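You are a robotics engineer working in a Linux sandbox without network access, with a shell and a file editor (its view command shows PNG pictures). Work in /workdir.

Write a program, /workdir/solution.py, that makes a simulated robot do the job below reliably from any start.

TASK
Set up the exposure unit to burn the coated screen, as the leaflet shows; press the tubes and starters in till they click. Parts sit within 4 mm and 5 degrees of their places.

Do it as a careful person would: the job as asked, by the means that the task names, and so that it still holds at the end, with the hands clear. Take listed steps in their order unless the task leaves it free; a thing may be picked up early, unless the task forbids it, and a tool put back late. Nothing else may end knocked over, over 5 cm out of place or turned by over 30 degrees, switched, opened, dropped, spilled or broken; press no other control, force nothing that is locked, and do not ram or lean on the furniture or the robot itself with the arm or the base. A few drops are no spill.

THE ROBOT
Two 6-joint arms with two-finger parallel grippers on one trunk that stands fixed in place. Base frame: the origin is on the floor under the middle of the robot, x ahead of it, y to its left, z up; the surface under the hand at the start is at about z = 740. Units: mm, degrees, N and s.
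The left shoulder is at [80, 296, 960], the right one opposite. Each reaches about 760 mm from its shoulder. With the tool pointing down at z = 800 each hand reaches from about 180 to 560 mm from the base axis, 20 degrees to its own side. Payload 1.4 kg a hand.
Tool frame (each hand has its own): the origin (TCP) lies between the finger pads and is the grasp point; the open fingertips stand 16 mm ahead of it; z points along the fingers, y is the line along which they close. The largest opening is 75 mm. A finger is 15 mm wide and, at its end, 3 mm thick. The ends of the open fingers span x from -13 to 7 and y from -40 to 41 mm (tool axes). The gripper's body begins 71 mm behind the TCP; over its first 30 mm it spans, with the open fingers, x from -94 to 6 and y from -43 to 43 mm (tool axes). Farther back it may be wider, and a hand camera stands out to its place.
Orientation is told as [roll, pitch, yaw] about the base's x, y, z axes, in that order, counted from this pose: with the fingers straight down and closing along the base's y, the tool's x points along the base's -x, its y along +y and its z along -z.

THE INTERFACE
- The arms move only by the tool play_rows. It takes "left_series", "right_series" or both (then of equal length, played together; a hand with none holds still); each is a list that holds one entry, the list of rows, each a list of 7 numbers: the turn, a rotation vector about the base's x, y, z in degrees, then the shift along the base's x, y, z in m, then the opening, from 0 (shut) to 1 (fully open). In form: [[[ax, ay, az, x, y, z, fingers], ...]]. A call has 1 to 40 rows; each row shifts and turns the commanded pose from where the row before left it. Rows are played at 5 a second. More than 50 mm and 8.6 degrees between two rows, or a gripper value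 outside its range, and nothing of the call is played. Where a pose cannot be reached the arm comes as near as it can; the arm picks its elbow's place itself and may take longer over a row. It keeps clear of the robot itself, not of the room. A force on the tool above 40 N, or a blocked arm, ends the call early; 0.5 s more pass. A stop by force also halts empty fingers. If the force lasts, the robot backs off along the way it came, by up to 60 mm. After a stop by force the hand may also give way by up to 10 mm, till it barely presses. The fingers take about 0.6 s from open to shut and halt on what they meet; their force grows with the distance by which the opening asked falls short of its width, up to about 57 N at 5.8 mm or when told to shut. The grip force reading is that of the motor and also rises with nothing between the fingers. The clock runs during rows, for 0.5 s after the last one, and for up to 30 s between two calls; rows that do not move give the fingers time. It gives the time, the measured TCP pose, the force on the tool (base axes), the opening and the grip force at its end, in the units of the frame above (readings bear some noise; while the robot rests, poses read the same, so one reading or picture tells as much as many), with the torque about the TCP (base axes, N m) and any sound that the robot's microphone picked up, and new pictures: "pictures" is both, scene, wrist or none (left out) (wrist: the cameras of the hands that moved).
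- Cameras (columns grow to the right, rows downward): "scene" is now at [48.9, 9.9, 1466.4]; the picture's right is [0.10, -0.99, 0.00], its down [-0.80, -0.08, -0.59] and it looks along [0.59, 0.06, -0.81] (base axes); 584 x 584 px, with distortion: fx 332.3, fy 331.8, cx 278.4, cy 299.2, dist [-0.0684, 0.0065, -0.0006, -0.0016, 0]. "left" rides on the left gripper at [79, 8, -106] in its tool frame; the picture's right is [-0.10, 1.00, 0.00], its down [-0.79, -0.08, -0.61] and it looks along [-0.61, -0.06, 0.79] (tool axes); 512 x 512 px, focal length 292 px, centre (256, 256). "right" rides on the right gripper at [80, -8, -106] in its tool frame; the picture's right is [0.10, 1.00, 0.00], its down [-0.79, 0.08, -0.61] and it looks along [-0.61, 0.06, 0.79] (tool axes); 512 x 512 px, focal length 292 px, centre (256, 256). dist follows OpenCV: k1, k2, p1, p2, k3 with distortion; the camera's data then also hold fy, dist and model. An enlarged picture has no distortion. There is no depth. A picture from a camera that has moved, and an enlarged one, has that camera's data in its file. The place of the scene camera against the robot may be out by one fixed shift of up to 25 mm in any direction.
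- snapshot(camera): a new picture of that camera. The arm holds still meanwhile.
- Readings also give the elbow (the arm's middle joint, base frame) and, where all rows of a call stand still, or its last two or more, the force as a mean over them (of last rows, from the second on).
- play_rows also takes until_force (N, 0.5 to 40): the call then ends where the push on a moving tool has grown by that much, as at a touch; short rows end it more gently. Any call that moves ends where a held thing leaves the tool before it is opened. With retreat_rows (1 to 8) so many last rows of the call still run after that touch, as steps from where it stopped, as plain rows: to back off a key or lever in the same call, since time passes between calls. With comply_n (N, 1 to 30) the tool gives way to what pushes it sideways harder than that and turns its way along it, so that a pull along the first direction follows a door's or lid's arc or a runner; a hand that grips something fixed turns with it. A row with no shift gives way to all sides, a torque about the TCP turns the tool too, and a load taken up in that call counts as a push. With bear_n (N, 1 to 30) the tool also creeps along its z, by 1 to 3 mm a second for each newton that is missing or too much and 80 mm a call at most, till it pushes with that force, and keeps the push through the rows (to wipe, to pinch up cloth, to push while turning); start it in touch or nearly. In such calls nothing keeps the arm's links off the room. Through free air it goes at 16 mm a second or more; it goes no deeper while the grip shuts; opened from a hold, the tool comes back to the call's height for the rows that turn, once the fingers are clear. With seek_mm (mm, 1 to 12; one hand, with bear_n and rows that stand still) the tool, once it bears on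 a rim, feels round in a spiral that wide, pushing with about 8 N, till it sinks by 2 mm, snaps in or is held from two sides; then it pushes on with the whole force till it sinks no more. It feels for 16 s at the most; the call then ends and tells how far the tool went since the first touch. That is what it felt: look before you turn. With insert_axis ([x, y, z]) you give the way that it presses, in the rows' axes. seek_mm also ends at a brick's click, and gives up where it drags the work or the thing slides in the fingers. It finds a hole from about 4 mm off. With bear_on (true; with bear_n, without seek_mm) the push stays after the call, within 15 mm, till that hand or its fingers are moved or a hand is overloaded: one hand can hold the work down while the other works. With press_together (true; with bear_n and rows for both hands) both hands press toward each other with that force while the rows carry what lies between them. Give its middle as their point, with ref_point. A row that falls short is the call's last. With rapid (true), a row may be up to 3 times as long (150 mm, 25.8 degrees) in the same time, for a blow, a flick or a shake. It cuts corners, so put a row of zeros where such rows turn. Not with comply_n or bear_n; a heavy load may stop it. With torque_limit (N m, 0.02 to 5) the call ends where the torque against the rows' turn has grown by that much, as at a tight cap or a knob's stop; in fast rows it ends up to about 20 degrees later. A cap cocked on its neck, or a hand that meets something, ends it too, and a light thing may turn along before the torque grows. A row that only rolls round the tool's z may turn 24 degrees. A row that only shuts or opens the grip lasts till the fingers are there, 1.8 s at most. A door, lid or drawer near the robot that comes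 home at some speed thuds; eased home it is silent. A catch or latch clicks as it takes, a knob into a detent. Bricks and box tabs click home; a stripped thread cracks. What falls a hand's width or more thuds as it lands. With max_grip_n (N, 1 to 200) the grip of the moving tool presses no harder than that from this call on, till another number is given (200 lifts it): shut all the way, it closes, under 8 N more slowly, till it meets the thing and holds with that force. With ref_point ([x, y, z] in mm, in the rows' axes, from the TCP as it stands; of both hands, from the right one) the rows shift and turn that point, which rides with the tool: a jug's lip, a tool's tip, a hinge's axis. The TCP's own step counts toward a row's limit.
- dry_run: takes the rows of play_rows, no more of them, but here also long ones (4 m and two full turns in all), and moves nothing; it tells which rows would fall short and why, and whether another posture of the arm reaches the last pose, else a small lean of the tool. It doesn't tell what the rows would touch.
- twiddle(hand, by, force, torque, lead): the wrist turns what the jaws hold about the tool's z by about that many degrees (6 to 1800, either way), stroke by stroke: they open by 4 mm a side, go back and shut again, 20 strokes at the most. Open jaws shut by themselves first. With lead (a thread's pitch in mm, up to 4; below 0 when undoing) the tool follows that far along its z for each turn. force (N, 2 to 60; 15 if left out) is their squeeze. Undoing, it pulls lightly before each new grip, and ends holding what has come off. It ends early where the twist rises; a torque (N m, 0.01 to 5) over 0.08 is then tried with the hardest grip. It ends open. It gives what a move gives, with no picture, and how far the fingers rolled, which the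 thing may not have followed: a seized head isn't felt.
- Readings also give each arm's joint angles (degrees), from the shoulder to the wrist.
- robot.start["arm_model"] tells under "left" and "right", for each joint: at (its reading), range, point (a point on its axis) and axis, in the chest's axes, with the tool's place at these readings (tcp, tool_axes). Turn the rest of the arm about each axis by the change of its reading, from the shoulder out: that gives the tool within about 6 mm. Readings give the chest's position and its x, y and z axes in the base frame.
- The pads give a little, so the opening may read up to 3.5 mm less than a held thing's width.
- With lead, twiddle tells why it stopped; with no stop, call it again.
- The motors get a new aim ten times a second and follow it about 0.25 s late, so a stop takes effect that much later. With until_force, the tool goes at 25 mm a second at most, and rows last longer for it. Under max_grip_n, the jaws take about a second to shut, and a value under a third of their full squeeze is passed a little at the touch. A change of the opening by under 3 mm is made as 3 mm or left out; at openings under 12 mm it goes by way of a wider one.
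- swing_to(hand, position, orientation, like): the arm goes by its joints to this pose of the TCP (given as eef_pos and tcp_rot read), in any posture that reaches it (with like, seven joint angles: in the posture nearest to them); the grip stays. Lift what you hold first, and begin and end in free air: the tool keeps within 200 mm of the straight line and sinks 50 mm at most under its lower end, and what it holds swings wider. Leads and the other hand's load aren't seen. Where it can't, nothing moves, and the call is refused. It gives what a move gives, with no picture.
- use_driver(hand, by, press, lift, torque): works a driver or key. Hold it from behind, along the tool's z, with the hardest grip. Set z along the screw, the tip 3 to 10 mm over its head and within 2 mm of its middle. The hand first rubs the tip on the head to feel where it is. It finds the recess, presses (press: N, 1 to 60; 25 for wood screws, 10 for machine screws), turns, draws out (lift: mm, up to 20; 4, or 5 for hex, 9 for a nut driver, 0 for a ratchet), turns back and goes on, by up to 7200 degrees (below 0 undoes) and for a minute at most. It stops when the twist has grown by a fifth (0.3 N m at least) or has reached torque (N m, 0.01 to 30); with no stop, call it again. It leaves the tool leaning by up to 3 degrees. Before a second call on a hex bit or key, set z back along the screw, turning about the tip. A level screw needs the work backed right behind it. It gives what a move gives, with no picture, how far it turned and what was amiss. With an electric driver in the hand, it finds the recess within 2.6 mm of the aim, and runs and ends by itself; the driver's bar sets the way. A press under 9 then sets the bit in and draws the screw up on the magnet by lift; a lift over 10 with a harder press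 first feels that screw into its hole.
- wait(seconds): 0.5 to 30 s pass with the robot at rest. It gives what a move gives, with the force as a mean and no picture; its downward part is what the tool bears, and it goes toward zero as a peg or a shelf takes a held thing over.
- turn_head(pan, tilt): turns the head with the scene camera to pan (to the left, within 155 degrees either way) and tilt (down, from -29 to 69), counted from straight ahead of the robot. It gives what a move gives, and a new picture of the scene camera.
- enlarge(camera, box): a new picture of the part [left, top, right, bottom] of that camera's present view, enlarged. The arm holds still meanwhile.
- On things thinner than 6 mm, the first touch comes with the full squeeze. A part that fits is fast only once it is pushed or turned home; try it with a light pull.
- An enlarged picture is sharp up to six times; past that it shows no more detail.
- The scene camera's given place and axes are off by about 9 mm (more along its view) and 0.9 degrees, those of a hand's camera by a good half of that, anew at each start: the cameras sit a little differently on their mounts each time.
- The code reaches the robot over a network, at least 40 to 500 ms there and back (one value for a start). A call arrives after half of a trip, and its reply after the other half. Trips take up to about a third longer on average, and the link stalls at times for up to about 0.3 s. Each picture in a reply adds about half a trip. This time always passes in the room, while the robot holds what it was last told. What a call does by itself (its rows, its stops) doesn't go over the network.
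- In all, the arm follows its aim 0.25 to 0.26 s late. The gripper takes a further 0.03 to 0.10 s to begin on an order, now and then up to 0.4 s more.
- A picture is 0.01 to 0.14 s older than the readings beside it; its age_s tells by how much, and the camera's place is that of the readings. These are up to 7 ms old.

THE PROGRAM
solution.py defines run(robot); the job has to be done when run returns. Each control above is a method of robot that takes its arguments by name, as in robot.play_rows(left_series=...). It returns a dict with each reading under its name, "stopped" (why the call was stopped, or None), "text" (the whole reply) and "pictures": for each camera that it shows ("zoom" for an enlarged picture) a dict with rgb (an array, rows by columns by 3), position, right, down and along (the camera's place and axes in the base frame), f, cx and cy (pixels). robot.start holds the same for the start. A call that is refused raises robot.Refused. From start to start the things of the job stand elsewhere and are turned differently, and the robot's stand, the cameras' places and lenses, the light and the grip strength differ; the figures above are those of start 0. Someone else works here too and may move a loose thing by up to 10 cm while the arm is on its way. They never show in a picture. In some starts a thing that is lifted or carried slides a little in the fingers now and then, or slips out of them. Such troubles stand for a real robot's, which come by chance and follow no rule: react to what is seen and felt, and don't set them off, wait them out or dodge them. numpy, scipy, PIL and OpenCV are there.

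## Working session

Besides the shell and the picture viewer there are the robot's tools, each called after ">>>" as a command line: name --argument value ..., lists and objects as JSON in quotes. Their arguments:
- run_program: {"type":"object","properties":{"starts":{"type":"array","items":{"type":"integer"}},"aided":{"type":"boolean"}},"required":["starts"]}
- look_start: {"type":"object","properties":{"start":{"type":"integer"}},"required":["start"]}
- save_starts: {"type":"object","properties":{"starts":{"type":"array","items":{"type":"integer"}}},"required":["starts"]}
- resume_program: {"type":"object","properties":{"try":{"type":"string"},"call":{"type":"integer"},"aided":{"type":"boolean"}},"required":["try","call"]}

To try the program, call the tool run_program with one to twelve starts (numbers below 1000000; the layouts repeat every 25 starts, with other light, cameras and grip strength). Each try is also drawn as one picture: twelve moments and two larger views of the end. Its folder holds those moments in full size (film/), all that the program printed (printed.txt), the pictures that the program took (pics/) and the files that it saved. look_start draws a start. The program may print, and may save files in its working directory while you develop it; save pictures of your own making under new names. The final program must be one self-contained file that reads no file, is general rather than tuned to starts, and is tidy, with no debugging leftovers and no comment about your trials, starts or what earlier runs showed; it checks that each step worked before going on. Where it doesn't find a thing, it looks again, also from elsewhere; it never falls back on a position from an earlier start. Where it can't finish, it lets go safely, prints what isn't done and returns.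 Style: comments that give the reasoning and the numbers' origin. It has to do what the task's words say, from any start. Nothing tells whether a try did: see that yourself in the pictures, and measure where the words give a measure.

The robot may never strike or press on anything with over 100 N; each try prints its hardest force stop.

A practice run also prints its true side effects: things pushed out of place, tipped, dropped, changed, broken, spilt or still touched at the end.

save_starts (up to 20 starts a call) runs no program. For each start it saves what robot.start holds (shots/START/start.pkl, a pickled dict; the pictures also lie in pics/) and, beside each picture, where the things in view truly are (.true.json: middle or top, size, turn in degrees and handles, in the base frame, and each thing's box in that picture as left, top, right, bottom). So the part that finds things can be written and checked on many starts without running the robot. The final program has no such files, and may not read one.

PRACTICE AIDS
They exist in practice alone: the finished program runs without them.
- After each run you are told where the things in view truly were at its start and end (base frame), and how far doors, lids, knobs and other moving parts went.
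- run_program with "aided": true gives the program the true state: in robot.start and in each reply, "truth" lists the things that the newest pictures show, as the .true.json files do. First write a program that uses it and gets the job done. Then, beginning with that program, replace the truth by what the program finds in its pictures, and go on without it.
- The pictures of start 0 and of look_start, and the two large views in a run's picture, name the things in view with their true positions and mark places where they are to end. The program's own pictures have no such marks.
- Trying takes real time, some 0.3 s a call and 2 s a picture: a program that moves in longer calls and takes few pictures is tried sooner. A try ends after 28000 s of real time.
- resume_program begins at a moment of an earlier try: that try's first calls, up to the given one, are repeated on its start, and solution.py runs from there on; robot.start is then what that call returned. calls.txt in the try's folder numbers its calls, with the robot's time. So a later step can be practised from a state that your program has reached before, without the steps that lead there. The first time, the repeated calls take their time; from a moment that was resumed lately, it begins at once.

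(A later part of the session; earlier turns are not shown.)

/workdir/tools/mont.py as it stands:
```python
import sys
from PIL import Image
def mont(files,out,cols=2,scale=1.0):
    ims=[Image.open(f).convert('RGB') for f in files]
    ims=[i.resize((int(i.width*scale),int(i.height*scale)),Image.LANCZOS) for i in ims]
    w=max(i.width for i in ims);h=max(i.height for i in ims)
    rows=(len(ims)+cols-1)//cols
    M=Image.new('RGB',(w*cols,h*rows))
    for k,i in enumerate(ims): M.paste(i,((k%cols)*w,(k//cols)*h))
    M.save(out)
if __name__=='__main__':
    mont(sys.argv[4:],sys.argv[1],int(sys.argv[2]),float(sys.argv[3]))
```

```bash
cd /workdir && cat src/00_head.py src/90_job.py
```

```text
"""Sets up the exposure unit: three tubes, three starters, glass, film, screen, pad and two weights.

Everything is found by laying the edges of solid models on the cameras' pictures. The same fits
keep correcting the arms' and cameras' errors, so that the hands can close in to about a millimetre.
Each part is gripped, looked at in the hand, lowered into its guides and checked: tubes and starters
by their click, all others by a look. After any trouble the hand is emptied, what is missing is
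searched for again, and the step is tried anew.
"""
# ------------------------------------------------------------------------------------------------
# The job.
# ------------------------------------------------------------------------------------------------

class Job:
    def __init__(self, robot):
        self.world = World(robot)
        self.pan = robot.start['head pan, tilt'][0]  # the head starts out facing the work
        self.troubles = Trouble, robot.Refused, np.linalg.LinAlgError
        self.seated = []  # the things that are in place, in the order of the steps
        self.chosen = None  # the thing that is on its way there
        self.drags = 0
        self.leg = None  # from the moment a hand sets out for a thing until it has let go again

    def park(self, but=None):
        for arm in self.world.arms:
            if arm is not but and np.abs(arm.parked - arm.angles).max() > 10:
                travel(self.world, arm, arm.parked)

    def go(self, arm, T):
        self.park(but=arm)
        travel(self.world, arm, arm.angles_for(T)[0])

    def watch(self, arms, thing, *more):
        """Look at a thing from close by, and then from another side; tells each time whether it was seen."""
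        middle = apply(thing.pose(), [thing.model.middle])[0]
        for arm, T in outlooks(self.world, arms, middle, 60 + thing.model.radius / 2):
            arm.open(75)
            self.go(arm, T)
            yield self.world.look(arm, *more, thing)[-1]

    def inspect(self, thing):
        thing.lost = thing.lost or not any(self.watch(self.world.arms, thing))

    def review(self):
        """A part that jams may lift or shift what lies under it. Such steps count as undone."""
        while self.seated and not self.seated[-1].clicked and not any(self.watch(self.world.arms, self.seated[-1])):
            top = self.seated.pop()
            top.carrier, top.lost = None, True

    def overviews(self):
        """Overhead views: by the head at three angles, and then by the hands over the case and all the table."""
        world = self.world
        for pan, tilt in ((0, 58), (18, 64), (-18, 52)):
            self.park()
            yield world.head, world.overview(self.pan + pan, tilt)
        if not world.boards[0].lost:
            spots = [(world.case.pose()[:2, 3], 2)]
            spots += [((world.edge + x, y), 1) for x in (330, 130) for y in (0, -250, 250, -450, 450)]
            for spot, sides in spots:
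                for arm, T in outlooks(world, world.arms, (*spot, TABLE), 190)[:sides]:
                    arm.open(75)
                    self.go(arm, T)
                    region = np.repeat(spot, 2) + (-170, 170, -170, 170)
                    yield arm, overhead([arm.picture(block(*region, TABLE, TABLE + 1))], arm.camera(), region)

    def search(self):
        """Find all that is lost, and make sure of each find from close by."""
        world, views = self.world, self.overviews()
        while (lost := world.lost()) and (view := next(views, None)):
            world.survey(*view)
            if world.case in lost and not world.case.lost:  # it is large and crisp, and so shows the arms' errors best
                world.case.lost = not any([seen for arm in world.arms for seen in self.watch([arm], world.case)])
            for thing in sorted(set(lost) & set(world.things(world.case)), key=lambda thing: -thing.pose()[1, 3]):
                self.inspect(thing)
        if world.case.lost:
            raise Trouble('the case cannot be found')

    def grip(self, leg):
        """Close the fingers on a thing. Gives False if it no longer lies as the leg was planned for."""
        world, arm, thing, planned = self.world, leg.arm, leg.thing, leg.thing.pose()
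        self.park(but=arm)
        self.leg = leg
        arm.open(leg.opening)
        self.go(arm, backed(planned @ leg.approach, HOVER))
        for distances in ((22,), (12, 5, 0)):
            if not world.look(arm, thing)[0]:
                raise Trouble(f'the {thing.kind.name} is not where it was')
            if displacement(thing.kind, thing.pose(), planned) > 5:
                self.let_go()
                return False
            for distance in distances:  # short steps, each of which makes up for the last one's miss
                arm.move(backed(thing.pose() @ leg.approach, distance))
        for _ in range(2):  # friction may hold the hand up, and at their very tips the fingers have no hold
            if gap(arm.pose(), thing.pose() @ leg.approach)[2] > 1:
                arm.move(thing.pose() @ leg.approach)
        arm.shut(thing.kind.squeeze)
        if not -4.5 < arm.width - leg.width < 2:
            raise Trouble(f'the fingers missed the {thing.kind.name}')
        return True

    def lift(self):
        leg, arm, thing = self.leg, self.leg.arm, self.leg.thing
        leg.origin, leg.unladen = (arm.pose(), apply(thing.pose(), thing.model.corners)[:, 2].min()), arm.lag
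        thing.put(thing.pose() @ leg.approach @ inv(leg.hold), spread(1.5, 1.5, 1.5, 2, 2, 2), arm)
        arm.held, thing.lifted = thing, True
        for height in (LIFT, LIFT + 10):  # the first move shows how far the arm sags under the load
            arm.move(shift(z=height) @ leg.origin[0])
        if leg.delicate:
            self.world.look(arm, thing)

    def let_go(self, T=None):
        """Open the fingers and draw back. A held thing is left at T."""
        arm = self.leg.arm
        if arm.held:
            arm.held.put(T, spread(2, 2, 2, 2, 2, 2))
        arm.held, start = None, arm.pose()
        arm.open(arm.opening or max(arm.width, self.leg.width) + GAPE)
        self.leg = None
        for distance in (20, HOVER, HOVER, HOVER):  # until it is well clear, for the next move may go sideways
            if norm(gap(arm.pose(), backed(start, HOVER))[:3]) > 15:
                arm.move(backed(start, distance), free=distance > 20)

    def lower(self, support):
        """Bring the held thing down on its target, which may be a seat on a support."""
        world, leg, arm, thing, kind = self.world, self.leg, self.leg.arm, self.leg.thing, self.leg.thing.kind
        supports, entry = ([*dict.fromkeys((world.case, support))], kind.entry) if support else ([], 0)
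        local = inv(support.pose()) @ leg.target if support else None

        def target(height=0):
            return shift(z=height) @ (support.pose() @ local if support else leg.target)

        def goal(height):
            return target(height) @ inv(thing.pose()) @ arm.pose()

        self.go(arm, goal(entry + LIFT))
        for _ in range(3):
            seen = world.look(arm, *supports, thing)[:-1] if leg.delicate else []
            arm.move(goal(entry + 13))
            if support and not any(seen + world.look(arm, *supports, thing)[:-1]):
                raise Trouble(f'the place for the {kind.name} cannot be seen')
            points, room = hand_points(round(arm.width))
            if clearance(apply(goal(0), points), room, world.bodies(thing)) < -3 or strain(arm, goal(0)) == np.inf:
                raise Trouble(f'the {kind.name} has slid too far in the fingers')
            # Friction holds the arm back by some 3 mm either way, so it is lined up on the way down only.
            for height in entry + np.array([9, 5.5, 2.5]):
                arm.move(goal(height))
                if displacement(kind, thing.pose(), target(), (1, 1, 0)) < 1.3:
                    break
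            for height in np.linspace(entry, -3, int(entry / 5) + 2):
                arm.move(goal(height), 10, free=False)
                if gap(arm.pose(), goal(height))[2] > 7:
                    break
            if support:
                self.feel(goal(0))
            if not support or self.press(goal(0)):
                if support and kind in (PAD, WEIGHT):
                    self.centre(support, local)
                arm.lag = leg.unladen  # else the arm would spring away as it opens
                arm.move(shift(z=-1) @ arm.pose(), 10, free=False)
                return self.let_go(target())
            arm.move(goal(entry + LIFT))
        raise Trouble(f'the {kind.name} does not go in')

    def feel(self, T):
        """While the hand is held up above T, bear lightly on the thing and rub in widening circles, turning to and fro.

        The soft arm slides only what rubs very little, and friction takes up 3 mm of each circle.
        They end on opposite sides, so what the ends miss on average is how far the hand has crept.
        """
        arm, thing, lead = self.leg.arm, self.leg.thing, np.zeros(6)
        middle = apply(inv(arm.pose()) @ thing.pose(), [thing.model.middle])[0]
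        circle = [np.array([np.cos(a), np.sin(a), 0, 0, 0, .5 * (not thing.kind.round)]) for a in np.radians(range(0, 360, 45))]
        for radius in (2, -2, 4, -4, 5, -5, 6, -6, 8, -8):
            miss = gap(T, arm.pose())
            if -miss[2] < thing.kind.home - 1 or thing.clicked:
                break
            lead += .4 * miss * LEVEL_STEP
            force = 1.3 if -miss[2] > thing.kind.entry - 3 else 2.5
            arm.send([arm.bearing(nudge(shift(z=-miss[2]) @ T, lead + radius * point), force, middle) for point in circle], 20)

    def press(self, T):
        """Tell whether the held thing is home; one that clicks is pressed harder and harder until it does."""
        arm, thing = self.leg.arm, self.leg.thing
        if not thing.kind.clicks:
            miss = gap(T, arm.pose())
            return -miss[2] < thing.kind.home and norm(miss[:2]) < 6
        for force in (6, 9, 12, 16, 20, 24, 28, 32, 36):  # the robot would stop at 40 N
            if thing.clicked or force > 6 and gap(arm.pose(), T)[2] > 4:
                break
            with contextlib.suppress(Blocked):
                arm.push(T, force)
        with contextlib.suppress(Blocked):
            arm.push(T, 0)
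        return thing.clicked

    def centre(self, support, local):
        """Slide the held thing within its seat, and with it what lies under it, to its place over the case.

        Glass, screen, pad and weights each have about 1 mm of play both along and across, which at
        the top of the stack may add up to more than the 4 mm allowed.
        """
        world, arm, thing = self.world, self.leg.arm, self.leg.thing
        for _ in range(3):
            world.look(arm, world.case, support, thing)
            way = gap(dict(seats(world.case.pose()))[support.kind] @ local, thing.pose()) * (1, 1, 0, 0, 0, 0)
            if not 2 < norm(way) < 8:  # farther off it is not in its seat at all, as the look after letting go will tell
                break
            self.slide(arm, way, 2)
            support.doubt(support.freedom())

    def carry(self, leg, support):
        """Make one leg. Tells whether the thing has been heard or seen to be in its seat on the support."""
        world, arm, thing = self.world, leg.arm, leg.thing
        local = inv(support.pose()) @ leg.target
        if not self.grip(leg):
            return False
        self.lift()
        self.lower(support if leg.last else None)
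        if not leg.last:
            if not world.look(arm, thing)[0]:
                self.inspect(thing)
            return False
        if thing.clicked:
            return True
        supports, seen = [*dict.fromkeys((world.case, support))], False
        for sight in itertools.chain([world.look(arm, *supports, thing)[-1]], self.watch(world.arms, thing, *supports)):
            seen |= sight
            if sight and displacement(thing.kind, thing.pose(), support.pose() @ local) < 4:
                return True
        thing.lost = not seen
        raise Trouble(f'the {thing.kind.name} does not lie in its place')

    def slide(self, arm, way, force=0):
        """Slide something, bearing on it with that force. Each short step leans harder by what the last one fell short."""
        start, lead = arm.pose(), np.zeros(6)
        for part in np.minimum(1, np.arange(stride(way) / 8 + 4) * 8 / stride(way)):
            arm.send([arm.bearing(nudge(start, part * way + lead), force)], 8)
            lead += part * way - gap(arm.pose(), start) * LEVEL_STEP
        arm.move(arm.pose(), 8, free=False)

    def drag(self, leg):
        """Move the case by its wall."""
        arm, case = leg.arm, leg.thing
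        if self.grip(leg):
            start, before = arm.pose(), case.pose()
            self.slide(arm, gap(leg.target @ inv(before) @ start, start) * LEVEL_STEP)
            case.put(nudge(before, gap(arm.pose() @ inv(start) @ before, before) * LEVEL_STEP), spread(8, 8, .1, .05, .05, 5))
            self.let_go()
            self.inspect(case)

    def rake(self, thing):
        """Draw a thing nearer that no grip can bring to its place."""
        found = plan_rake(self.world, thing)
        if not found:  # it may have been misjudged, or be gone from there
            thing.doubt(thing.freedom())
            thing.lost = not any(list(self.watch(self.world.arms, thing)))
            raise Trouble(f'the {thing.kind.name} cannot be brought to its place')
        arm, touch, way = found
        arm.open(0)
        self.go(arm, shift(z=40) @ thing.pose() @ touch)
        for heights in ((20,), (12, 5, 0)):
            if not self.world.look(arm, thing)[0]:
                self.inspect(thing)
                raise Trouble(f'the {thing.kind.name} is not where it was')
            for height in heights:
                arm.move(shift(z=height) @ thing.pose() @ touch, free=height > 0)
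        self.slide(arm, way, 3)
        arm.move(shift(z=40) @ arm.pose())
        thing.put(nudge(thing.pose(), .7 * way), spread(12, 12, 1, 1, 1, 12))
        self.inspect(thing)

    def empty_hand(self):
        """End a leg that went wrong. What is still loose in the fingers goes back to where it was taken from."""
        arm, thing = self.leg.arm, self.leg.thing
        arm.send([arm.aim(arm.angles)], rest=3)
        if arm.held and not thing.clicked and self.leg.returns < 2:
            self.leg.returns += 1
            T, ground = self.leg.origin
            lowest = apply(T @ inv(arm.pose()) @ thing.pose(), thing.model.corners)[:, 2].min()
            T = shift(z=max(ground - lowest, 0)) @ T
            arm.move(shift(z=thing.kind.entry + LIFT) @ arm.pose(), free=False)
            self.go(arm, shift(z=LIFT) @ T)
            for height in (10, 4, -2):
                arm.move(shift(z=height) @ T, free=height > 5)
        self.let_go(thing.pose())

    def attempt(self, action, *arguments):
        """Repeat an action until it is done, setting things right after each trouble."""
        failures, suspects = 0, []
        for _ in range(20):
            try:
                if self.leg:
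                    suspects = [self.leg.thing, self.world.case]
                    self.empty_hand()
                while suspects:
                    self.inspect(suspects.pop())
                    if not suspects:
                        self.review()
                if action(*arguments, failures):
                    return
            except self.troubles as trouble:
                print('Trying again:', trouble)
                failures += 1
                if failures == 8:
                    break
        raise Trouble('it went wrong too often')

    def prepare(self, failures):
        """Find everything, and bring the case within easy reach."""
        self.search()
        leg = plan_drag(self.world) if failures < 3 and self.drags < 3 else None
        if leg:
            self.drags += 1
            self.drag(leg)
        return not leg

    def advance(self, failures):
        """Make one more leg toward the next step; tells whether that has completed it."""
        world, (kind, below, local) = self.world, STEPS[len(self.seated)]
        support = next(thing for thing in (world.case, *self.seated) if thing.kind is below)
        if not (self.chosen and self.chosen.clicked):
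            self.search()
            if any(thing.lifted for thing in world.lost()):  # it may lie just where the next one is to go
                raise Trouble(f'the {kind.name} that was in the hand cannot be found')
            things = [thing for thing in world.things(*self.seated) if thing.kind is kind]
            if not things:
                raise Trouble(f'no {kind.name} can be found')
            legs = []
            for group in ([thing for thing in things if thing.lifted], things):  # first what may lie in the others' way
                legs = legs or [leg for thing in group if (leg := plan(world, thing, support.pose() @ local))]
            if not legs:
                self.rake(things[failures % len(things)])
                return False
            leg = min(legs, key=lambda leg: leg.cost)
            self.chosen = leg.thing
            leg.thing.tried.append(leg.grip)
            seated = self.carry(leg, support)
            leg.thing.tried.clear()
            if not seated:
                return False
        self.chosen.put(support.pose() @ local, spread(1, 1, .2, .2, .2, .6), support)
        self.seated.append(self.chosen)
        self.chosen = None
        return True

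    def work(self):
        for arm in self.world.arms:
            self.world.calibrate_camera(arm)
        self.attempt(self.prepare)
        while len(self.seated) < len(STEPS):
            self.attempt(self.advance)

    def rest(self, failures):
        self.park()
        return True


def run(robot):
    job = Job(robot)
    for action in (job.work, lambda: job.attempt(job.rest)):
        try:
            action()
        except job.troubles as trouble:
            print('Giving up:', trouble)
    left = [kind.name for kind, _, _ in STEPS[len(job.seated):]]
    print('Not put in: ' + ', '.join(left) if left else 'The exposure unit is set up.')
```

```bash
cd /workdir && cat tools/offs.py | head -50; cat tools/b.sh; cat tools/show.sh; ls runs/072_start108; grep -n -i "offsets\|Trying\|slide\|centre" runs/072_start108/log.txt | tail -40
```

```text
"""rows: start case(x y yaw) glass(x y yaw) film(x y yaw) screen(x y yaw) pad(x y yaw) w1(x y) w2(x y)"""
import sys,numpy as np
np.set_printoptions(precision=1,suppress=True,linewidth=200)
A=[]
for l in open(sys.argv[1]):
    if not l.strip(): continue
    v=np.array(l.split(),float);c=v[1:3];a=np.radians(v[3]);R=np.array([[np.cos(a),np.sin(a)],[-np.sin(a),np.cos(a)]])
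    P=np.array([R@(v[k:k+2]-c) for k in (4,7,10,13,16,18)]);P-=[(0,1),(0,13),(0,-1),(0,-1),(0,-1),(0,-1)]
    P[4:]=P[4:][np.argsort(P[4:,0])]-[(-37,0),(37,0)]
    yaw=[(v[k]-v[3]+90)%180-90 for k in (6,9,12,15)]
    A.append(P);print(int(v[0]),*P,'|',np.linalg.norm(P,axis=1),np.array(yaw))
A=np.array(A);print('mean',*A.mean(0));print('sd',*A.std(0))
rel=A-np.concatenate([0*A[:,:1],A[:,[0,0,2,3,3]]],1);print('rel mean',*rel.mean(0));print('rel sd',*rel.std(0));print('rel max',*np.abs(rel).max(0))
#!/bin/bash
# compact brief: only legs with something unusual, or all with -a
cd /workdir; A=0; [ "$1" = -a ] && { A=1; shift; }
for r in "$@"; do for d in runs/${r}*; do python tools/brief.py $d | sed 's/ p6([^|]*p\([0-9]*\)([-0-9.]*) |/ ..p\1 |/' | awk -v A=$A 'A||/=====|!!|STOP|\?\]| d \(|S[0-9][0-9]|D[3-9]|THUD|p3[26]|a[0-9.]* .*p.* a[0-9]/' | cut -c1-${W:-260}; done; done
#!/bin/bash
# show.sh run c0 c1
awk -v a=$2 -v b=$3 '{if(match($0,/ c[0-9]+ /)) c=substr($0,RSTART+2,RLENGTH-3)+0} c>=a&&c<=b{print}' runs/$1/log.txt | sed 's/  */ /g; s/; the commanded pose is now.*//' | cut -c1-${4:-200}
calls.txt
ck_127.pkl
ck_160.pkl
ck_2.pkl
ck_241.pkl
ck_314.pkl
ck_385.pkl
ck_415.pkl
ck_447.pkl
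ck_476.pkl
ck_507.pkl
ck_61.pkl
ck_620.pkl
ck_655.pkl
ck_91.pkl
film
film.png
fits
log.txt
ov
pics
printed.txt
solution.py
1189:       offsets blind glass[0.1 0.5 0.2] film[0.2 0.5 0.2] screen[0.7 0.9 0.2] pad[2.9 1.6 2. ]
1190:>> centre screen . c501 21:34:13
1194:<< centre None
1195:       offsets centred glass[0.1 0.4 0.2] film[0.2 0.5 0.2] screen[1.  0.5 0.3] pad[1.9 0.3 2.6]
1445:       offsets blind glass[0.1 0.4 0.2] film[0.2 0.4 0.2] screen[1.1 0.3 0.3] pad[-0.8 -2.1  0.2] weight[-2.2 -1.5  0.8]
1446:>> centre pad . c614 21:38:11
1450:<< centre None
1451:       offsets centred glass[0.1 0.4 0.2] film[0.2 0.4 0.2] screen[1.  0.3 0.2] pad[-1.2 -2.2  0.2] weight[-0.9 -1.6  0.6]
1528:       offsets blind glass[0.1 0.4 0.2] film[0.2 0.4 0.2] screen[1.  0.3 0.2] pad[-2.1 -2.4  0.2] weight[-2.1 -2.3  0.2] weight[-1.1 -2.  -0.1]
1529:>> centre pad . c642 21:38:45
1533:       offsets before glass[0.1 0.4 0.2] film[0.2 0.4 0.2] screen[1.  0.3 0.3] pad[-2.3 -2.5  0.2] weight[-2.3 -2.3  0.2] weight[-1.8 -1.8  0.2]
1534:>> slide left . 2 c643 21:38:46
1542:<< slide None
1543:       offsets after glass[0.1 0.4 0.2] film[0.2 0.4 0.2] screen[1.  0.3 0.3] pad[-2.3 -2.5  0.2] weight[-2.3 -2.3  0.2] weight[-0.5 -1.3  0.9]
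1547:<< centre None
1548:       offsets centred glass[0.1 0.4 0.2] film[0.2 0.4 0.2] screen[1.  0.3 0.3] pad[-2.4 -2.5  0.2] weight[-2.4 -2.3  0.2] weight[-1.2 -1.4  0.9]
1566:       offsets end glass[0.1 0.4 0.2] film[0.2 0.4 0.2] screen[1.  0.3 0.3] pad[-2.8 -2.4  0.2] weight[-2.8 -2.2  0.2] weight[-2.8 -2.5  0.2]
```

```bash
cd /workdir && W=400 tools/b.sh 072_start108 | tail -12; tools/show.sh 072_start108 507 620 170 | grep -v "^ *$" | awk 'NR<=150'
```

```text
===== runs/072_start108
c507 c (left 1.0 T 5) weight L93 a0.4 ?pad98 ?pad99 a1.1 ?pad100 ?pad101 a1.5 a1.3 a0.8 !!the weight does not go in') EMPTY | i i
>> advance 0 c507 21:34:21
>> overviews c507 21:34:21
<< overviews .
>> carry Leg(left 1.0 last=True lean 5) pad c507 21:34:21
>> grip Leg(left 1.0 last=True lean 5) c507 21:34:21
 r c508 t757 at [ 303. -386.9 1206.3] lag [-2.7 -1.3 -2.1] [-0.4 -0.7 1.1 -0.3 -0.1 0.1] sp60 F [-1. -2. -4.] w 60.2
 l c509 t758 at [ 297.3 388.6 1206. ] lag [ 0.2 -1.2 1.2] [-0.5 0.1 -0.4 0.2 0.5 0.5] sp60 F [ 2. -1. 2.] w 46.2
 l c510 t763 at [264.2 429.1 826.1] lag [ 0.6 0.5 -1.7] [ 0. 0.5 -0.2 -0.1 0.1 0.3] sp213 F [ 0. -0. -0.] w 46.2
 look93 left weight True sc [0.88] n 216 innov [-0.6 -1. 0.2 -0.2 0.2 0. ] moved [-0.3 -0.4 0.1 -0.1 0.1 0. ]
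 displacement 0.6
 l c512 t764 at [263.6 427.6 795.4] lag [-1.5 0.8 -1.4] [ 0.4 0.5 -0.2 0.2 0. 0. ] sp222 F [0. 1. 3.] w 46.2
 miss [-1.9 0.5 0.3 -0.3 0.2 0. ]
 look94 left weight True sc [0.87] n 218 innov [ 0.8 -0.4 -0.1 -0. 0. -0. ] moved [ 0.2 -0.1 0. -0.1 -0. 0. ]
 displacement 0.6
 l c514 t765 at [261.1 427.3 785.4] lag [-0.6 0.7 -1. ] [ 0.3 0.4 -0.2 0.1 -0. 0.1] sp225 F [-1. -0. 3.] w 46.2
 miss [ 0.9 0. 0.4 0.1 -0.2 0. ]
 l c515 t765 at [261.8 428.4 779. ] lag [-0.6 -0.6 -1.3] [ 0. 0.3 0.1 -0.1 -0. 0.1] sp226 F [-1. -1. 1.] w 46.2
 miss [-0. -1.3 -0.2 0. -0. -0.3]
 l c516 t766 at [261.8 427.5 772.9] lag [-0.9 -1.2 -0.3] [-0. 0.1 0.1 0.1 -0.1 0. ] sp227 F [ 2. 2. -2.] w 46.2
 miss [-0.2 -0.5 0.9 -0.1 0. -0.1]
 l c517 t768 at [261.1 427.4 772.6] lag [-0.2 -1.1 -0. ] [-0.1 -0. 0.1 0. -0. 0.2] sp227 F [0. 0. 1.] w 35.0
<< grip True
>> lift c517 21:34:34
 l c518 t769 at [259. 426.6 789. ] lag [ 1.4 -0.3 5.2] [-0.1 -0.6 -0.6 1.3 -0.1 0.1] sp226 F [ 1. 0. -5.] w 35.0
 miss [ 2.2 0.9 5.6 0.1 -0.2 0. ]
 l c519 t770 at [262.3 427.5 805.1] lag [ 0.1 -0.4 4.7] [ 0. -0.7 -0.3 1.1 -0.1 0.2] sp219 F [ 0. 0. -6.] w 35.0
 miss [-1.1 0.1 -0.6 0. -0. 0.2]
 look95 left weight True sc [0.89] n 209 innov [ 0.2 -0.2 0.1 -0.1 0. -0. ] moved [ 0.2 -0.2 0.1 -0.1 0. 0. ]
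<< lift None
>> lower pad c520 21:34:36
 l c521 t776 at [427. 122.5 884.4] lag [ 4.7 -5.1 7.6] [-0.1 -0.3 -1.2 0.2 -0.9 0.4] sp86 F [-2. 1. -4.] w 35.0
 look96 left case True sc [0.81] n 307 innov [-1. -1.5 0.2 -0.2 0.3 -0.2] moved [-0. -0. 0. -0. -0. -0.]
 look96 left pad True sc [0.65] n 84 innov [-0.2 -0.9 0.1 0.2 0.1 0.1] moved [-0.1 -0.6 0. 0. 0. 0.1]
 look96 left weight True sc [0.95] n 98 innov [ 0.5 -0. 0.1 -0. -0. -0. ] moved [ 0.2 -0. 0. -0. 0. 0. ]
 l c523 t777 at [435.6 115.9 879.4] lag [ 1.7 -5.4 5. ] [-0.2 0.1 -1. 0.4 -1.2 0.1] sp86 F [ 5. -0. -2.] w 35.0
 miss [-3. -0.1 -2.9 -0. 0.8 -0.4]
 look97 left case True sc [0.83] n 317 innov [ 0.1 -0.9 -0.1 -0.1 0.1 -0.1] moved [ 0. -0. -0. -0. 0. -0.]
 look97 left pad True sc [0.75] n 77 innov [-0.1 -0.5 0.1 0.1 -0.1 0.1] moved [-0. -0.2 0. 0. -0. 0. ]
 look97 left weight True sc [0.91] n 103 innov [ 0.1 -0.2 -0.2 -0.1 -0. 0. ] moved [ 0. -0. -0.1 0. -0. 0. ]
 l c525 t778 at [432.4 115.6 870.8] lag [ 1.9 -5.9 6.8] [-0.3 -0.3 -0.9 0.3 -0.9 0.2] sp88 F [-2. 1. -2.] w 35.0
 miss [ 0.1 -0.4 1.9 0.2 -0.4 -0.1]
 displacement 0.4 (1, 1, 0)
 l c526 t779 at [433.3 114.9 865.6] lag [ 1.2 -5.6 4.8] [-0.4 -0.1 -0.8 0.3 -0.7 0.1] sp91 F [ 1. -0. -1.] w 35.0
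 miss [-0.8 0.4 -2. 0.3 0.2 -0.1]
 l c527 t779 at [433.4 114.7 863.3] lag [ 1.2 -5.3 1.4] [-0.4 0.1 -0.3 -0.4 -0.7 0.2] sp92 F [2. 0. 0.] w 35.0
 miss [-0.9 0.7 -5.4 0.3 0.2 -0. ]
 l c528 t780 at [433.5 114.8 862.9] lag [ 1.2 -5.4 -4. ] [-0.4 0.4 0.4 -1.4 -0.6 0.3] sp92 F [2. 0. 5.] w 35.0
 miss [ -1. 0.6 -10.8 0.4 0.1 -0. ]
>> feel . c528 21:34:50
 l c529 t782 at [433. 114.8 863.3] lag [ 1.6 -4.9 2.5] [-0.5 0.3 -1.1 0.5 -0.2 0.3] sp92 F [-2. 1. -1.] w 35.0
 l c530 t784 at [433. 115.1 863.1] lag [-1.4 -2.2 3.2] [-0.3 -0.2 -0.4 0.7 -0.2 -0. ] sp93 F [ 3. -1. 1.] w 35.0
 l c531 t787 at [432. 112.1 863.1] lag [ 3.6 -3.2 3. ] [-0.2 0.1 -0.9 -0. -0.2 0. ] sp90 F [-2. 1. -1.] w 35.0
 l c532 t789 at [432.5 115.2 863.3] lag [-2.2 0.7 2.7] [ 0. -0.3 -0.2 0.9 -0.1 0.1] sp95 F [ 3. -2. 0.] w 35.0
 l c533 t791 at [431.9 112.9 863.2] lag [ 4.7 -3.2 3.1] [-0.1 0.2 -1.1 -0. -0.2 0.2] sp90 F [-3. 2. -2.] w 35.0
 l c534 t793 at [432.9 116.8 863.2] lag [-3. 1.1 2.9] [ 0. -0.4 -0.1 1.1 0. 0.3] sp96 F [ 4. -2. 0.] w 35.0
 l c535 t795 at [432.8 114.7 858.5] lag [ 4.6 -5. 7.7] [-0.2 -0. -1.7 0.7 -0.6 0.2] sp91 F [-3. 1. -2.] w 35.0
 l c536 t798 at [429.6 121.2 849.5] lag [-1.6 -1.1 8.5] [ 0. -0.9 -0.5 1.3 -0.5 0. ] sp100 F [ 4. -1. -1.] w 35.0
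<< feel None
>> press . c536 21:35:22
<< press False
 home weight False [-3. -5.4 -0. -0.2 0.4 0.1]
 l c537 t798 at [432.1 116. 878.6] lag [ 2.3 -6.1 13.9] [-0.2 -1.3 -0.9 0.5 -1.3 0. ] sp84 F [-2. 2. -3.] w 35.0
 miss [ 0.6 -0.1 7.1 -0.6 -0.7 0. ]
 look98 left case True sc [0.66] n 311 innov [-0.9 -0.8 0.1 -0. 0.2 -0.1] moved [-0. -0. 0. -0. 0. -0.]
 look98 left pad False sc [0.39] n 121 innov [-1.1 1. -0.3 -0.2 -0.2 0.1] moved [0. 0. 0. 0. 0. 0.]
 look98 left weight True sc [0.91] n 102 innov [ 0.2 -0.1 -0. -0.1 -0. 0. ] moved [ 0. -0. -0. -0. -0. 0.]
 l c539 t800 at [434.2 116.1 880.1] lag [ 0.4 -6.8 10.5] [-0.4 -1.1 -0.4 0.2 -1.2 0.3] sp86 F [ 8. -2. -2.] w 35.0
 miss [-1.9 -0.6 -3.5 0.2 0.3 0. ]
 look99 left case True sc [0.7] n 314 innov [ 1.6 0.8 0.2 -0.2 -0.1 0.2] moved [ 0. 0. -0. -0. -0. 0.]
 look99 left pad False sc [0.25] n 121 innov [-1.1 0.4 -0.3 -0. -0.1 0.5] moved [0. 0. 0. 0. 0. 0.]
 look99 left weight True sc [0.92] n 103 innov [-0.2 -0.5 -0.4 -0.1 -0. 0. ] moved [-0. -0.1 -0.1 -0. -0. -0. ]
 l c541 t801 at [432.2 115.5 874.7] lag [ 1.4 -6.2 8.6] [-0.4 -0.8 -0.5 0.1 -0.9 0.4] sp89 F [-5. 1. -3.] w 35.0
 miss [ 0.8 0.6 -1.9 0.3 0.1 0.2]
 displacement 1.1 (1, 1, 0)
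 l c542 t802 at [433.4 114.9 866.9] lag [ 1.1 -5.1 5.5] [-0.3 -0.3 -0.6 0.3 -0.8 0.6] sp92 F [-0. -0. -2.] w 35.0
 miss [-0.4 1.3 -3.2 0.3 0.5 0.2]
 l c543 t803 at [433.1 114.6 863. ] lag [ 1.5 -4.8 3.6] [-0.2 -0.2 -0.3 -0.2 -0.8 0.5] sp93 F [ 1. 0. -1.] w 35.0
 miss [-0.2 1.6 -5. 0.2 0.4 0.2]
 l c544 t803 at [433.2 114.5 862.6] lag [ 1.5 -4.7 -1.7] [-0.2 0.2 0.3 -1.1 -0.8 0.5] sp93 F [-0. 1. 3.] w 35.0
 miss [ -0.3 1.7 -10.3 0.3 0.5 0.2]
>> feel . c544 21:35:31
 l c545 t806 at [432.2 114.4 863.2] lag [ 2.6 -3.7 4.1] [-0.2 0.2 -1.2 0.6 -0.4 0.3] sp93 F [-2. 1. -1.] w 35.0
 l c546 t808 at [432.2 114.5 863.6] lag [ 0.1 -0.2 4.3] [ 0.1 -0.4 -0.3 0.6 -0.4 0.1] sp94 F [ 8. -2. -1.] w 35.0
 l c547 t810 at [433.2 114.9 863. ] lag [ 3.6 -4.1 5.3] [-0.2 -0.2 -0.9 0.1 -0.4 0.3] sp90 F [-7. 3. -3.] w 35.0
 l c548 t812 at [432.9 117. 863.3] lag [-1.9 -0.1 4.3] [ 0. -0.4 -0.3 1. -0.4 0.2] sp96 F [ 4. -2. 0.] w 35.0
 l c549 t814 at [433. 114.8 862.9] lag [ 4.3 -4.5 5.2] [-0.3 -0.1 -1.1 0. -0.3 0.3] sp90 F [-8. 2. -2.] w 35.0
 l c550 t816 at [432.9 117.7 863.2] lag [-2.6 0.2 4.3] [ 0. -0.5 -0.1 1. -0.2 0.3] sp96 F [ 6. -1. -0.] w 35.0
 l c551 t819 at [434.3 111.9 863. ] lag [ 3.6 -2.3 5. ] [-0.1 -0.1 -0.9 0.3 -0.2 0.2] sp89 F [-3. 0. -2.] w 35.0
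 l c552 t821 at [429.3 120.5 861.5] lag [-0.4 -0.6 6.2] [-0. -0.8 -0.2 0.6 -0.2 0.3] sp98 F [ 2. -0. -2.] w 35.0
 l c553 t823 at [433.4 114. 856.8] lag [ 6.8 -5.6 9.4] [-0. -0.5 -1.2 -0.1 -1. 0.3] sp88 F [-5. 2. -3.] w 35.0
 l c554 t825 at [430.2 122.4 849.5] lag [-2.5 -0.3 8.4] [ 0. -1.1 -0.2 1.3 -0.5 0.2] sp101 F [ 6. -2. -2.] w 35.0
<< feel None
>> press . c554 21:36:14
<< press False
 home weight False [-3.7 -5.4 -0.1 0.2 0.4 -0.1]
 l c555 t826 at [430.1 116.1 881.3] lag [ 4. -5.9 13. ] [-0.1 -0.9 -1.4 0.6 -1.2 0.1] sp86 F [-5. 2. -5.] w 35.0
 miss [ 2.8 0.3 4.5 -0.4 -0.4 -0.1]
 look100 left case True sc [0.67] n 305 innov [-1.2 -1. 0.1 -0.1 0.3 -0.2] moved [-0. -0. -0. -0. -0. -0.]
 look100 left pad False sc [0.07] n 74 innov [ 0.1 0.1 0.1 -0.1 0. -0. ] moved [0. 0. 0. 0. 0. 0.]
 look100 left weight True sc [0.93] n 101 innov [ 0.5 -0.2 0.3 -0.2 0. 0. ] moved [ 0.1 -0. 0. -0. 0. 0. ]
 l c557 t827 at [434.4 115.3 881.8] lag [ 2. -5.4 8. ] [-0.1 -0.4 -0.9 0.3 -1.3 -0. ] sp86 F [ 7. -2. -3.] w 35.0
 miss [-2.1 0.6 -5.2 0.2 0.7 -0.1]
 look101 left case True sc [0.69] n 310 innov [ 1.7 0.5 0.3 -0.1 -0.2 0.1] moved [ 0. 0. 0. 0. -0. -0.]
 look101 left pad False sc [0.24] n 118 innov [-1.2 0.6 -0.2 -0.1 -0.2 0.2] moved [0. 0. 0. 0. 0. 0.]
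 look101 left weight True sc [0.92] n 102 innov [ 0.3 -0.4 0. -0.2 0. -0. ] moved [ 0. -0. 0. -0. 0. 0.]
 l c559 t829 at [433.9 115.2 874.9] lag [ 1.3 -4.4 5.8] [-0.1 -0. -1. 0.7 -1.2 -0.1] sp89 F [ 3. -1. -1.] w 35.0
 miss [-0.9 1.1 -2.2 0.3 0.5 -0. ]
 displacement 1.5 (1, 1, 0)
 l c560 t829 at [431.9 115.9 867.9] lag [ 2.5 -4. 7.2] [-0. -0.5 -0.7 0.2 -1. -0. ] sp89 F [ 0. -0. -2.] w 35.0
 miss [ 1. 0.4 1.5 -0. -0.6 0.1]
 displacement 1.3 (1, 1, 0)
 l c561 t830 at [432.9 115.6 866.2] lag [ 2.5 -3.3 7.4] [-0. -0.6 -0.6 0.2 -0.8 0. ] sp90 F [ 3. -1. -2.] w 35.0
 miss [ 0. 0.8 0.1 0.2 -0.1 0.1]
 displacement 0.8 (1, 1, 0)
 l c562 t831 at [433.5 115.9 864.4] lag [ 1.9 -2.9 6.8] [ 0. -0.7 -0.2 -0.1 -0.9 0. ] sp91 F [-1. 1. -2.] w 35.0
 miss [-0.6 0.5 -0.6 -0.1 0. 0. ]
 l c563 t832 at [433.5 116.1 862.9] lag [ 2. -3.1 2.5] [-0. -0.4 0.2 -0.8 -0.8 0.1] sp91 F [ 2. -0. 0.] w 35.0
 miss [-0.6 0.3 -4.8 0. 0.1 0. ]
 l c564 t832 at [433.5 115.9 862.8] lag [ 2.1 -2.9 -3.1] [-0. 0.3 0.5 -1.4 -0.7 0.1] sp93 F [ 6. -1. 4.] w 35.0
 miss [ -0.6 0.5 -10.5 0.2 0.3 0.1]
>> feel . c564 21:36:26
 l c565 t835 at [433.5 116.3 862.9] lag [ 2.1 -2.8 3.4] [-0.2 0. -0.8 0.3 -0.3 0.3] sp92 F [-4. 0. -1.] w 35.0
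 l c566 t837 at [433.7 116.8 863.2] lag [-1.2 -0.5 3.2] [-0. -0.3 -0.2 0.6 -0.3 0.2] sp94 F [ 7. -3. 2.] w 35.0
 l c567 t839 at [433. 115.8 862.9] lag [ 3.4 -3.9 3.8] [-0.3 -0. -0.9 0. -0.1 0.3] sp90 F [-5. 2. -2.] w 35.0
 l c568 t841 at [432.7 117.4 863.1] lag [-2. 0.4 3.3] [-0. -0.3 -0.2 1. -0.1 0.3] sp96 F [ 4. -1. -1.] w 35.0
 l c569 t843 at [432.7 113.9 863.2] lag [ 4.3 -2.8 3.5] [-0.2 0. -0.9 -0.1 -0. 0.2] sp90 F [-2. 2. -1.] w 35.0
 l c570 t846 at [433.6 118.4 863.1] lag [-3.6 0.7 3.6] [-0.1 -0.3 -0.3 1.4 -0. 0.3] sp97 F [ 5. -2. 1.] w 35.0
 l c571 t848 at [432. 113.6 863. ] lag [ 5.5 -3. 3.7] [-0.1 0.2 -1.3 0.1 -0. 0.3] sp90 F [-3. 1. -3.] w 35.0
 l c572 t850 at [431.7 119. 863.4] lag [-2.4 1.2 3.1] [ 0. -0.3 -0.2 1.1 0.1 0.4] sp98 F [ 7. -2. 0.] w 35.0
 l c573 t852 at [434. 110.2 863.1] lag [ 5.6 -0.8 3.9] [ 0.1 0.1 -1.2 0.2 0. 0.2] sp88 F [-3. 1. -2.] w 35.0
 l c574 t854 at [430.3 123.6 858. ] lag [-2.5 -0.5 8.6] [-0.2 -1.1 -0.3 1.4 -0. 0.2] sp100 F [ 4. -2. -4.] w 35.0
<< feel None
>> press . c574 21:37:09
<< press False
 home weight False [-4.7 -5.8 8.5 0.6 -0.2 0.3]
 l c575 t855 at [432.2 118. 883.2] lag [ 2.8 -4.7 9.9] [-0.3 -0.8 -0.9 0.3 -0.4 0.4] sp85 F [-1. 1. -4.] w 35.0
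 miss [ 0.6 -1.5 2.6 0.2 -0.5 0.1]
!! lower Trouble('the weight does not go in') 
!! carry Trouble('the weight does not go in') 
!! advance Trouble('the weight does not go in') 
>> empty_hand c575 21:37:11
 l c576 t856 at [432.5 118. 883.3] lag [ 2.5 -4.7 9.8] [-0.3 -0.9 -0.7 0.2 -0.4 0.5] sp84 F [-0. 0. -3.] w 35.0
 l c577 t857 at [431.8 118.4 917.3] lag [ 2.8 -4.9 12.2] [-0.3 -1. -1.1 0.3 -0.5 0.4] sp70 F [ 2. 0. -4.] w 35.0
 miss [ 0.9 -0.5 2.2 -0.1 -0.4 -0.1]
 l c578 t863 at [269.3 431.6 798. ] lag [-0.5 -2. 2.3] [-0.2 -0.1 -0.3 1. -0.2 -0. ] sp221 F [ 0. 0. -2.] w 35.0
 l c579 t864 at [261.3 428.1 782.4] lag [-0.6 -2.4 2.5] [-0.3 -0.2 -0.3 1.1 -0.1 0.2] sp225 F [ 0. -1. -0.] w 35.0
 miss [-0.3 -0.5 0.3 0.1 0.1 0.1]
 l c580 t864 at [262. 428.1 776.9] lag [-1.6 -2.8 2.3] [-0.3 -0.2 -0.1 1.1 0.1 0.3] sp226 F [-1. -1. -2.] w 35.0
 miss [-1. -0.5 -0.2 0.1 0.2 0. ]
 l c581 t865 at [262. 428.2 772.3] lag [-1.6 -2.9 0.9] [-0.3 0.1 -0.1 0.9 0.1 0.3] sp227 F [-0. -0. -0.] w 35.0
```

```bash
cd /workdir && ls runs/072_start108/ov | sed -n 85,115p | tr '\n' ' '; python tools/mont.py v/a.png 3 1 runs/072_start108/ov/{091,092,096,097,098,100}.jpg; tools/show.sh 072_start108 476 507 170 | tail -42
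```

```text
085.jpg 086.jpg 087.jpg 088.jpg 089.jpg 090.jpg 091.jpg 092.jpg 093.jpg 094.jpg 095.jpg 096.jpg 097.jpg 098.jpg 099.jpg 100.jpg 101.jpg 102.jpg 103.jpg 104.jpg 105.jpg 106.jpg 107.jpg 108.jpg 109.jpg 110.jpg 111.jpg 112.jpg 113.jpg 114.jpg 115.jpg  miss [-2.8 -1.3 -2.9 -0.5 0.5 -0. ]
 r c497 t739 at [410.2 89.4 867.2] lag [-0.4 1.2 0.5] [ 0.1 -0.6 1.2 -1.2 0.2 0.2] sp41 F [4. 4. 1.] w 49.3
 miss [-1.2 -1.4 -3.7 -0.4 0.5 -0.1]
 r c498 t740 at [411.4 89.7 866.2] lag [-1.6 0.9 -3.9] [ 0.2 -0.2 1.3 -1.3 0.1 0.1] sp42 F [0. 1. 2.] w 49.3
 miss [-2.4 -1.7 -8. -0.8 0.8 -0.1]
>> feel . c498 21:34:00
 r c499 t742 at [408.7 86.4 862.5] lag [-0.8 -0.8 1.7] [ 0. -0.7 0.9 -0.5 0.1 0.3] sp42 F [-2. -2. -1.] w 49.3
 r c500 t744 at [406.6 88. 856.3] lag [-3.7 -1.6 -1. ] [ 0.3 -0.9 1.8 -0.8 -0.4 -0.5] sp42 F [ 2. 3. -1.] w 49.3
 r c501 t746 at [408.6 85.8 852. ] lag [-0.5 -3.8 -2.8] [-0.2 0. 0.5 0.2 0. 0.5] sp45 F [-2. -2. -1.] w 49.3
<< feel None
>> press . c501 21:34:13
<< press True
 home pad True [ 2.2 0.7 1.8 -0.1 -0.2 2. ]
 offsets blind glass[0.1 0.5 0.2] film[0.2 0.5 0.2] screen[0.7 0.9 0.2] pad[2.9 1.6 2. ]
>> centre screen . c501 21:34:13
 look91 right case True sc [0.65] n 256 innov [ 1.4 -1.7 -1.2 -0.2 -0.1 -0.2] moved [-0. -0. -0. -0. -0. -0.]
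 look91 right screen True sc [0.72] n 263 innov [-1.4 -0.6 0.7 0.2 0.1 0.6] moved [-0.4 -0.1 0. 0. 0. 0.2]
 look91 right pad True sc [0.81] n 240 innov [ 0.2 0.1 -0.2 0.2 -0.1 -0. ] moved [ 0. 0. -0. 0. -0. 0.]
<< centre None
 offsets centred glass[0.1 0.4 0.2] film[0.2 0.5 0.2] screen[1. 0.5 0.3] pad[1.9 0.3 2.6]
 r c503 t748 at [408.9 86.2 849.5] lag [-0.5 -1.4 -2.6] [-0. -0.2 0.9 -0.6 -0.2 0.2] sp45 F [-4. -3. -0.] w 49.3
 miss [-0.3 -0.4 1.5 0.1 0.1 0. ]
>> let_go . c503 21:34:16
 r c504 t749 at [408.7 86. 848.9] lag [-0.3 -1.2 -2. ] [-0. -0.1 0.7 -0.5 -0.2 0.2] sp46 F [ 1. 1. -0.] w 60.2
 r c505 t750 at [405.7 82.6 860.6] lag [ 1.4 -0.4 4.4] [-0.1 -1. 0.9 -0.7 -0.1 0.3] sp43 F [-5. -5. -2.] w 60.2
 miss [ 1.4 0.7 8.5 0.7 -0.5 0. ]
 r c506 t751 at [403.8 78.2 892.1] lag [ 0.8 -0.2 2.4] [-0. -0.6 0.6 -0.5 -0.2 0.2] sp38 F [-2. -2. -1.] w 60.2
 miss [ 0.5 0.7 6.5 0.5 -0.3 0. ]
<< let_go None
<< lower None
 look92 right case True sc [0.77] n 303 innov [ 1. -0.5 0.5 0.1 0.1 -0.2] moved [-0. -0. 0. 0. 0. -0.]
 look92 right screen True sc [0.8] n 220 innov [-0.6 -0.5 0.7 0.1 0. 0.4] moved [-0.1 -0. 0. 0. 0. 0.1]
 look92 right pad True sc [0.77, 0.83] n 200 innov [ 0.1 0.4 -1.2 0.7 -0.1 1.8] moved [ 0. 0. -0.8 0.5 -0.1 1.6]
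 displacement 2.4
<< carry True
<< advance True
CHECKPOINT 507
>> advance 0 c507 21:34:21
>> overviews c507 21:34:21
<< overviews .
>> carry Leg(left 1.0 last=True lean 5) pad c507 21:34:21
>> grip Leg(left 1.0 last=True lean 5) c507 21:34:21
```

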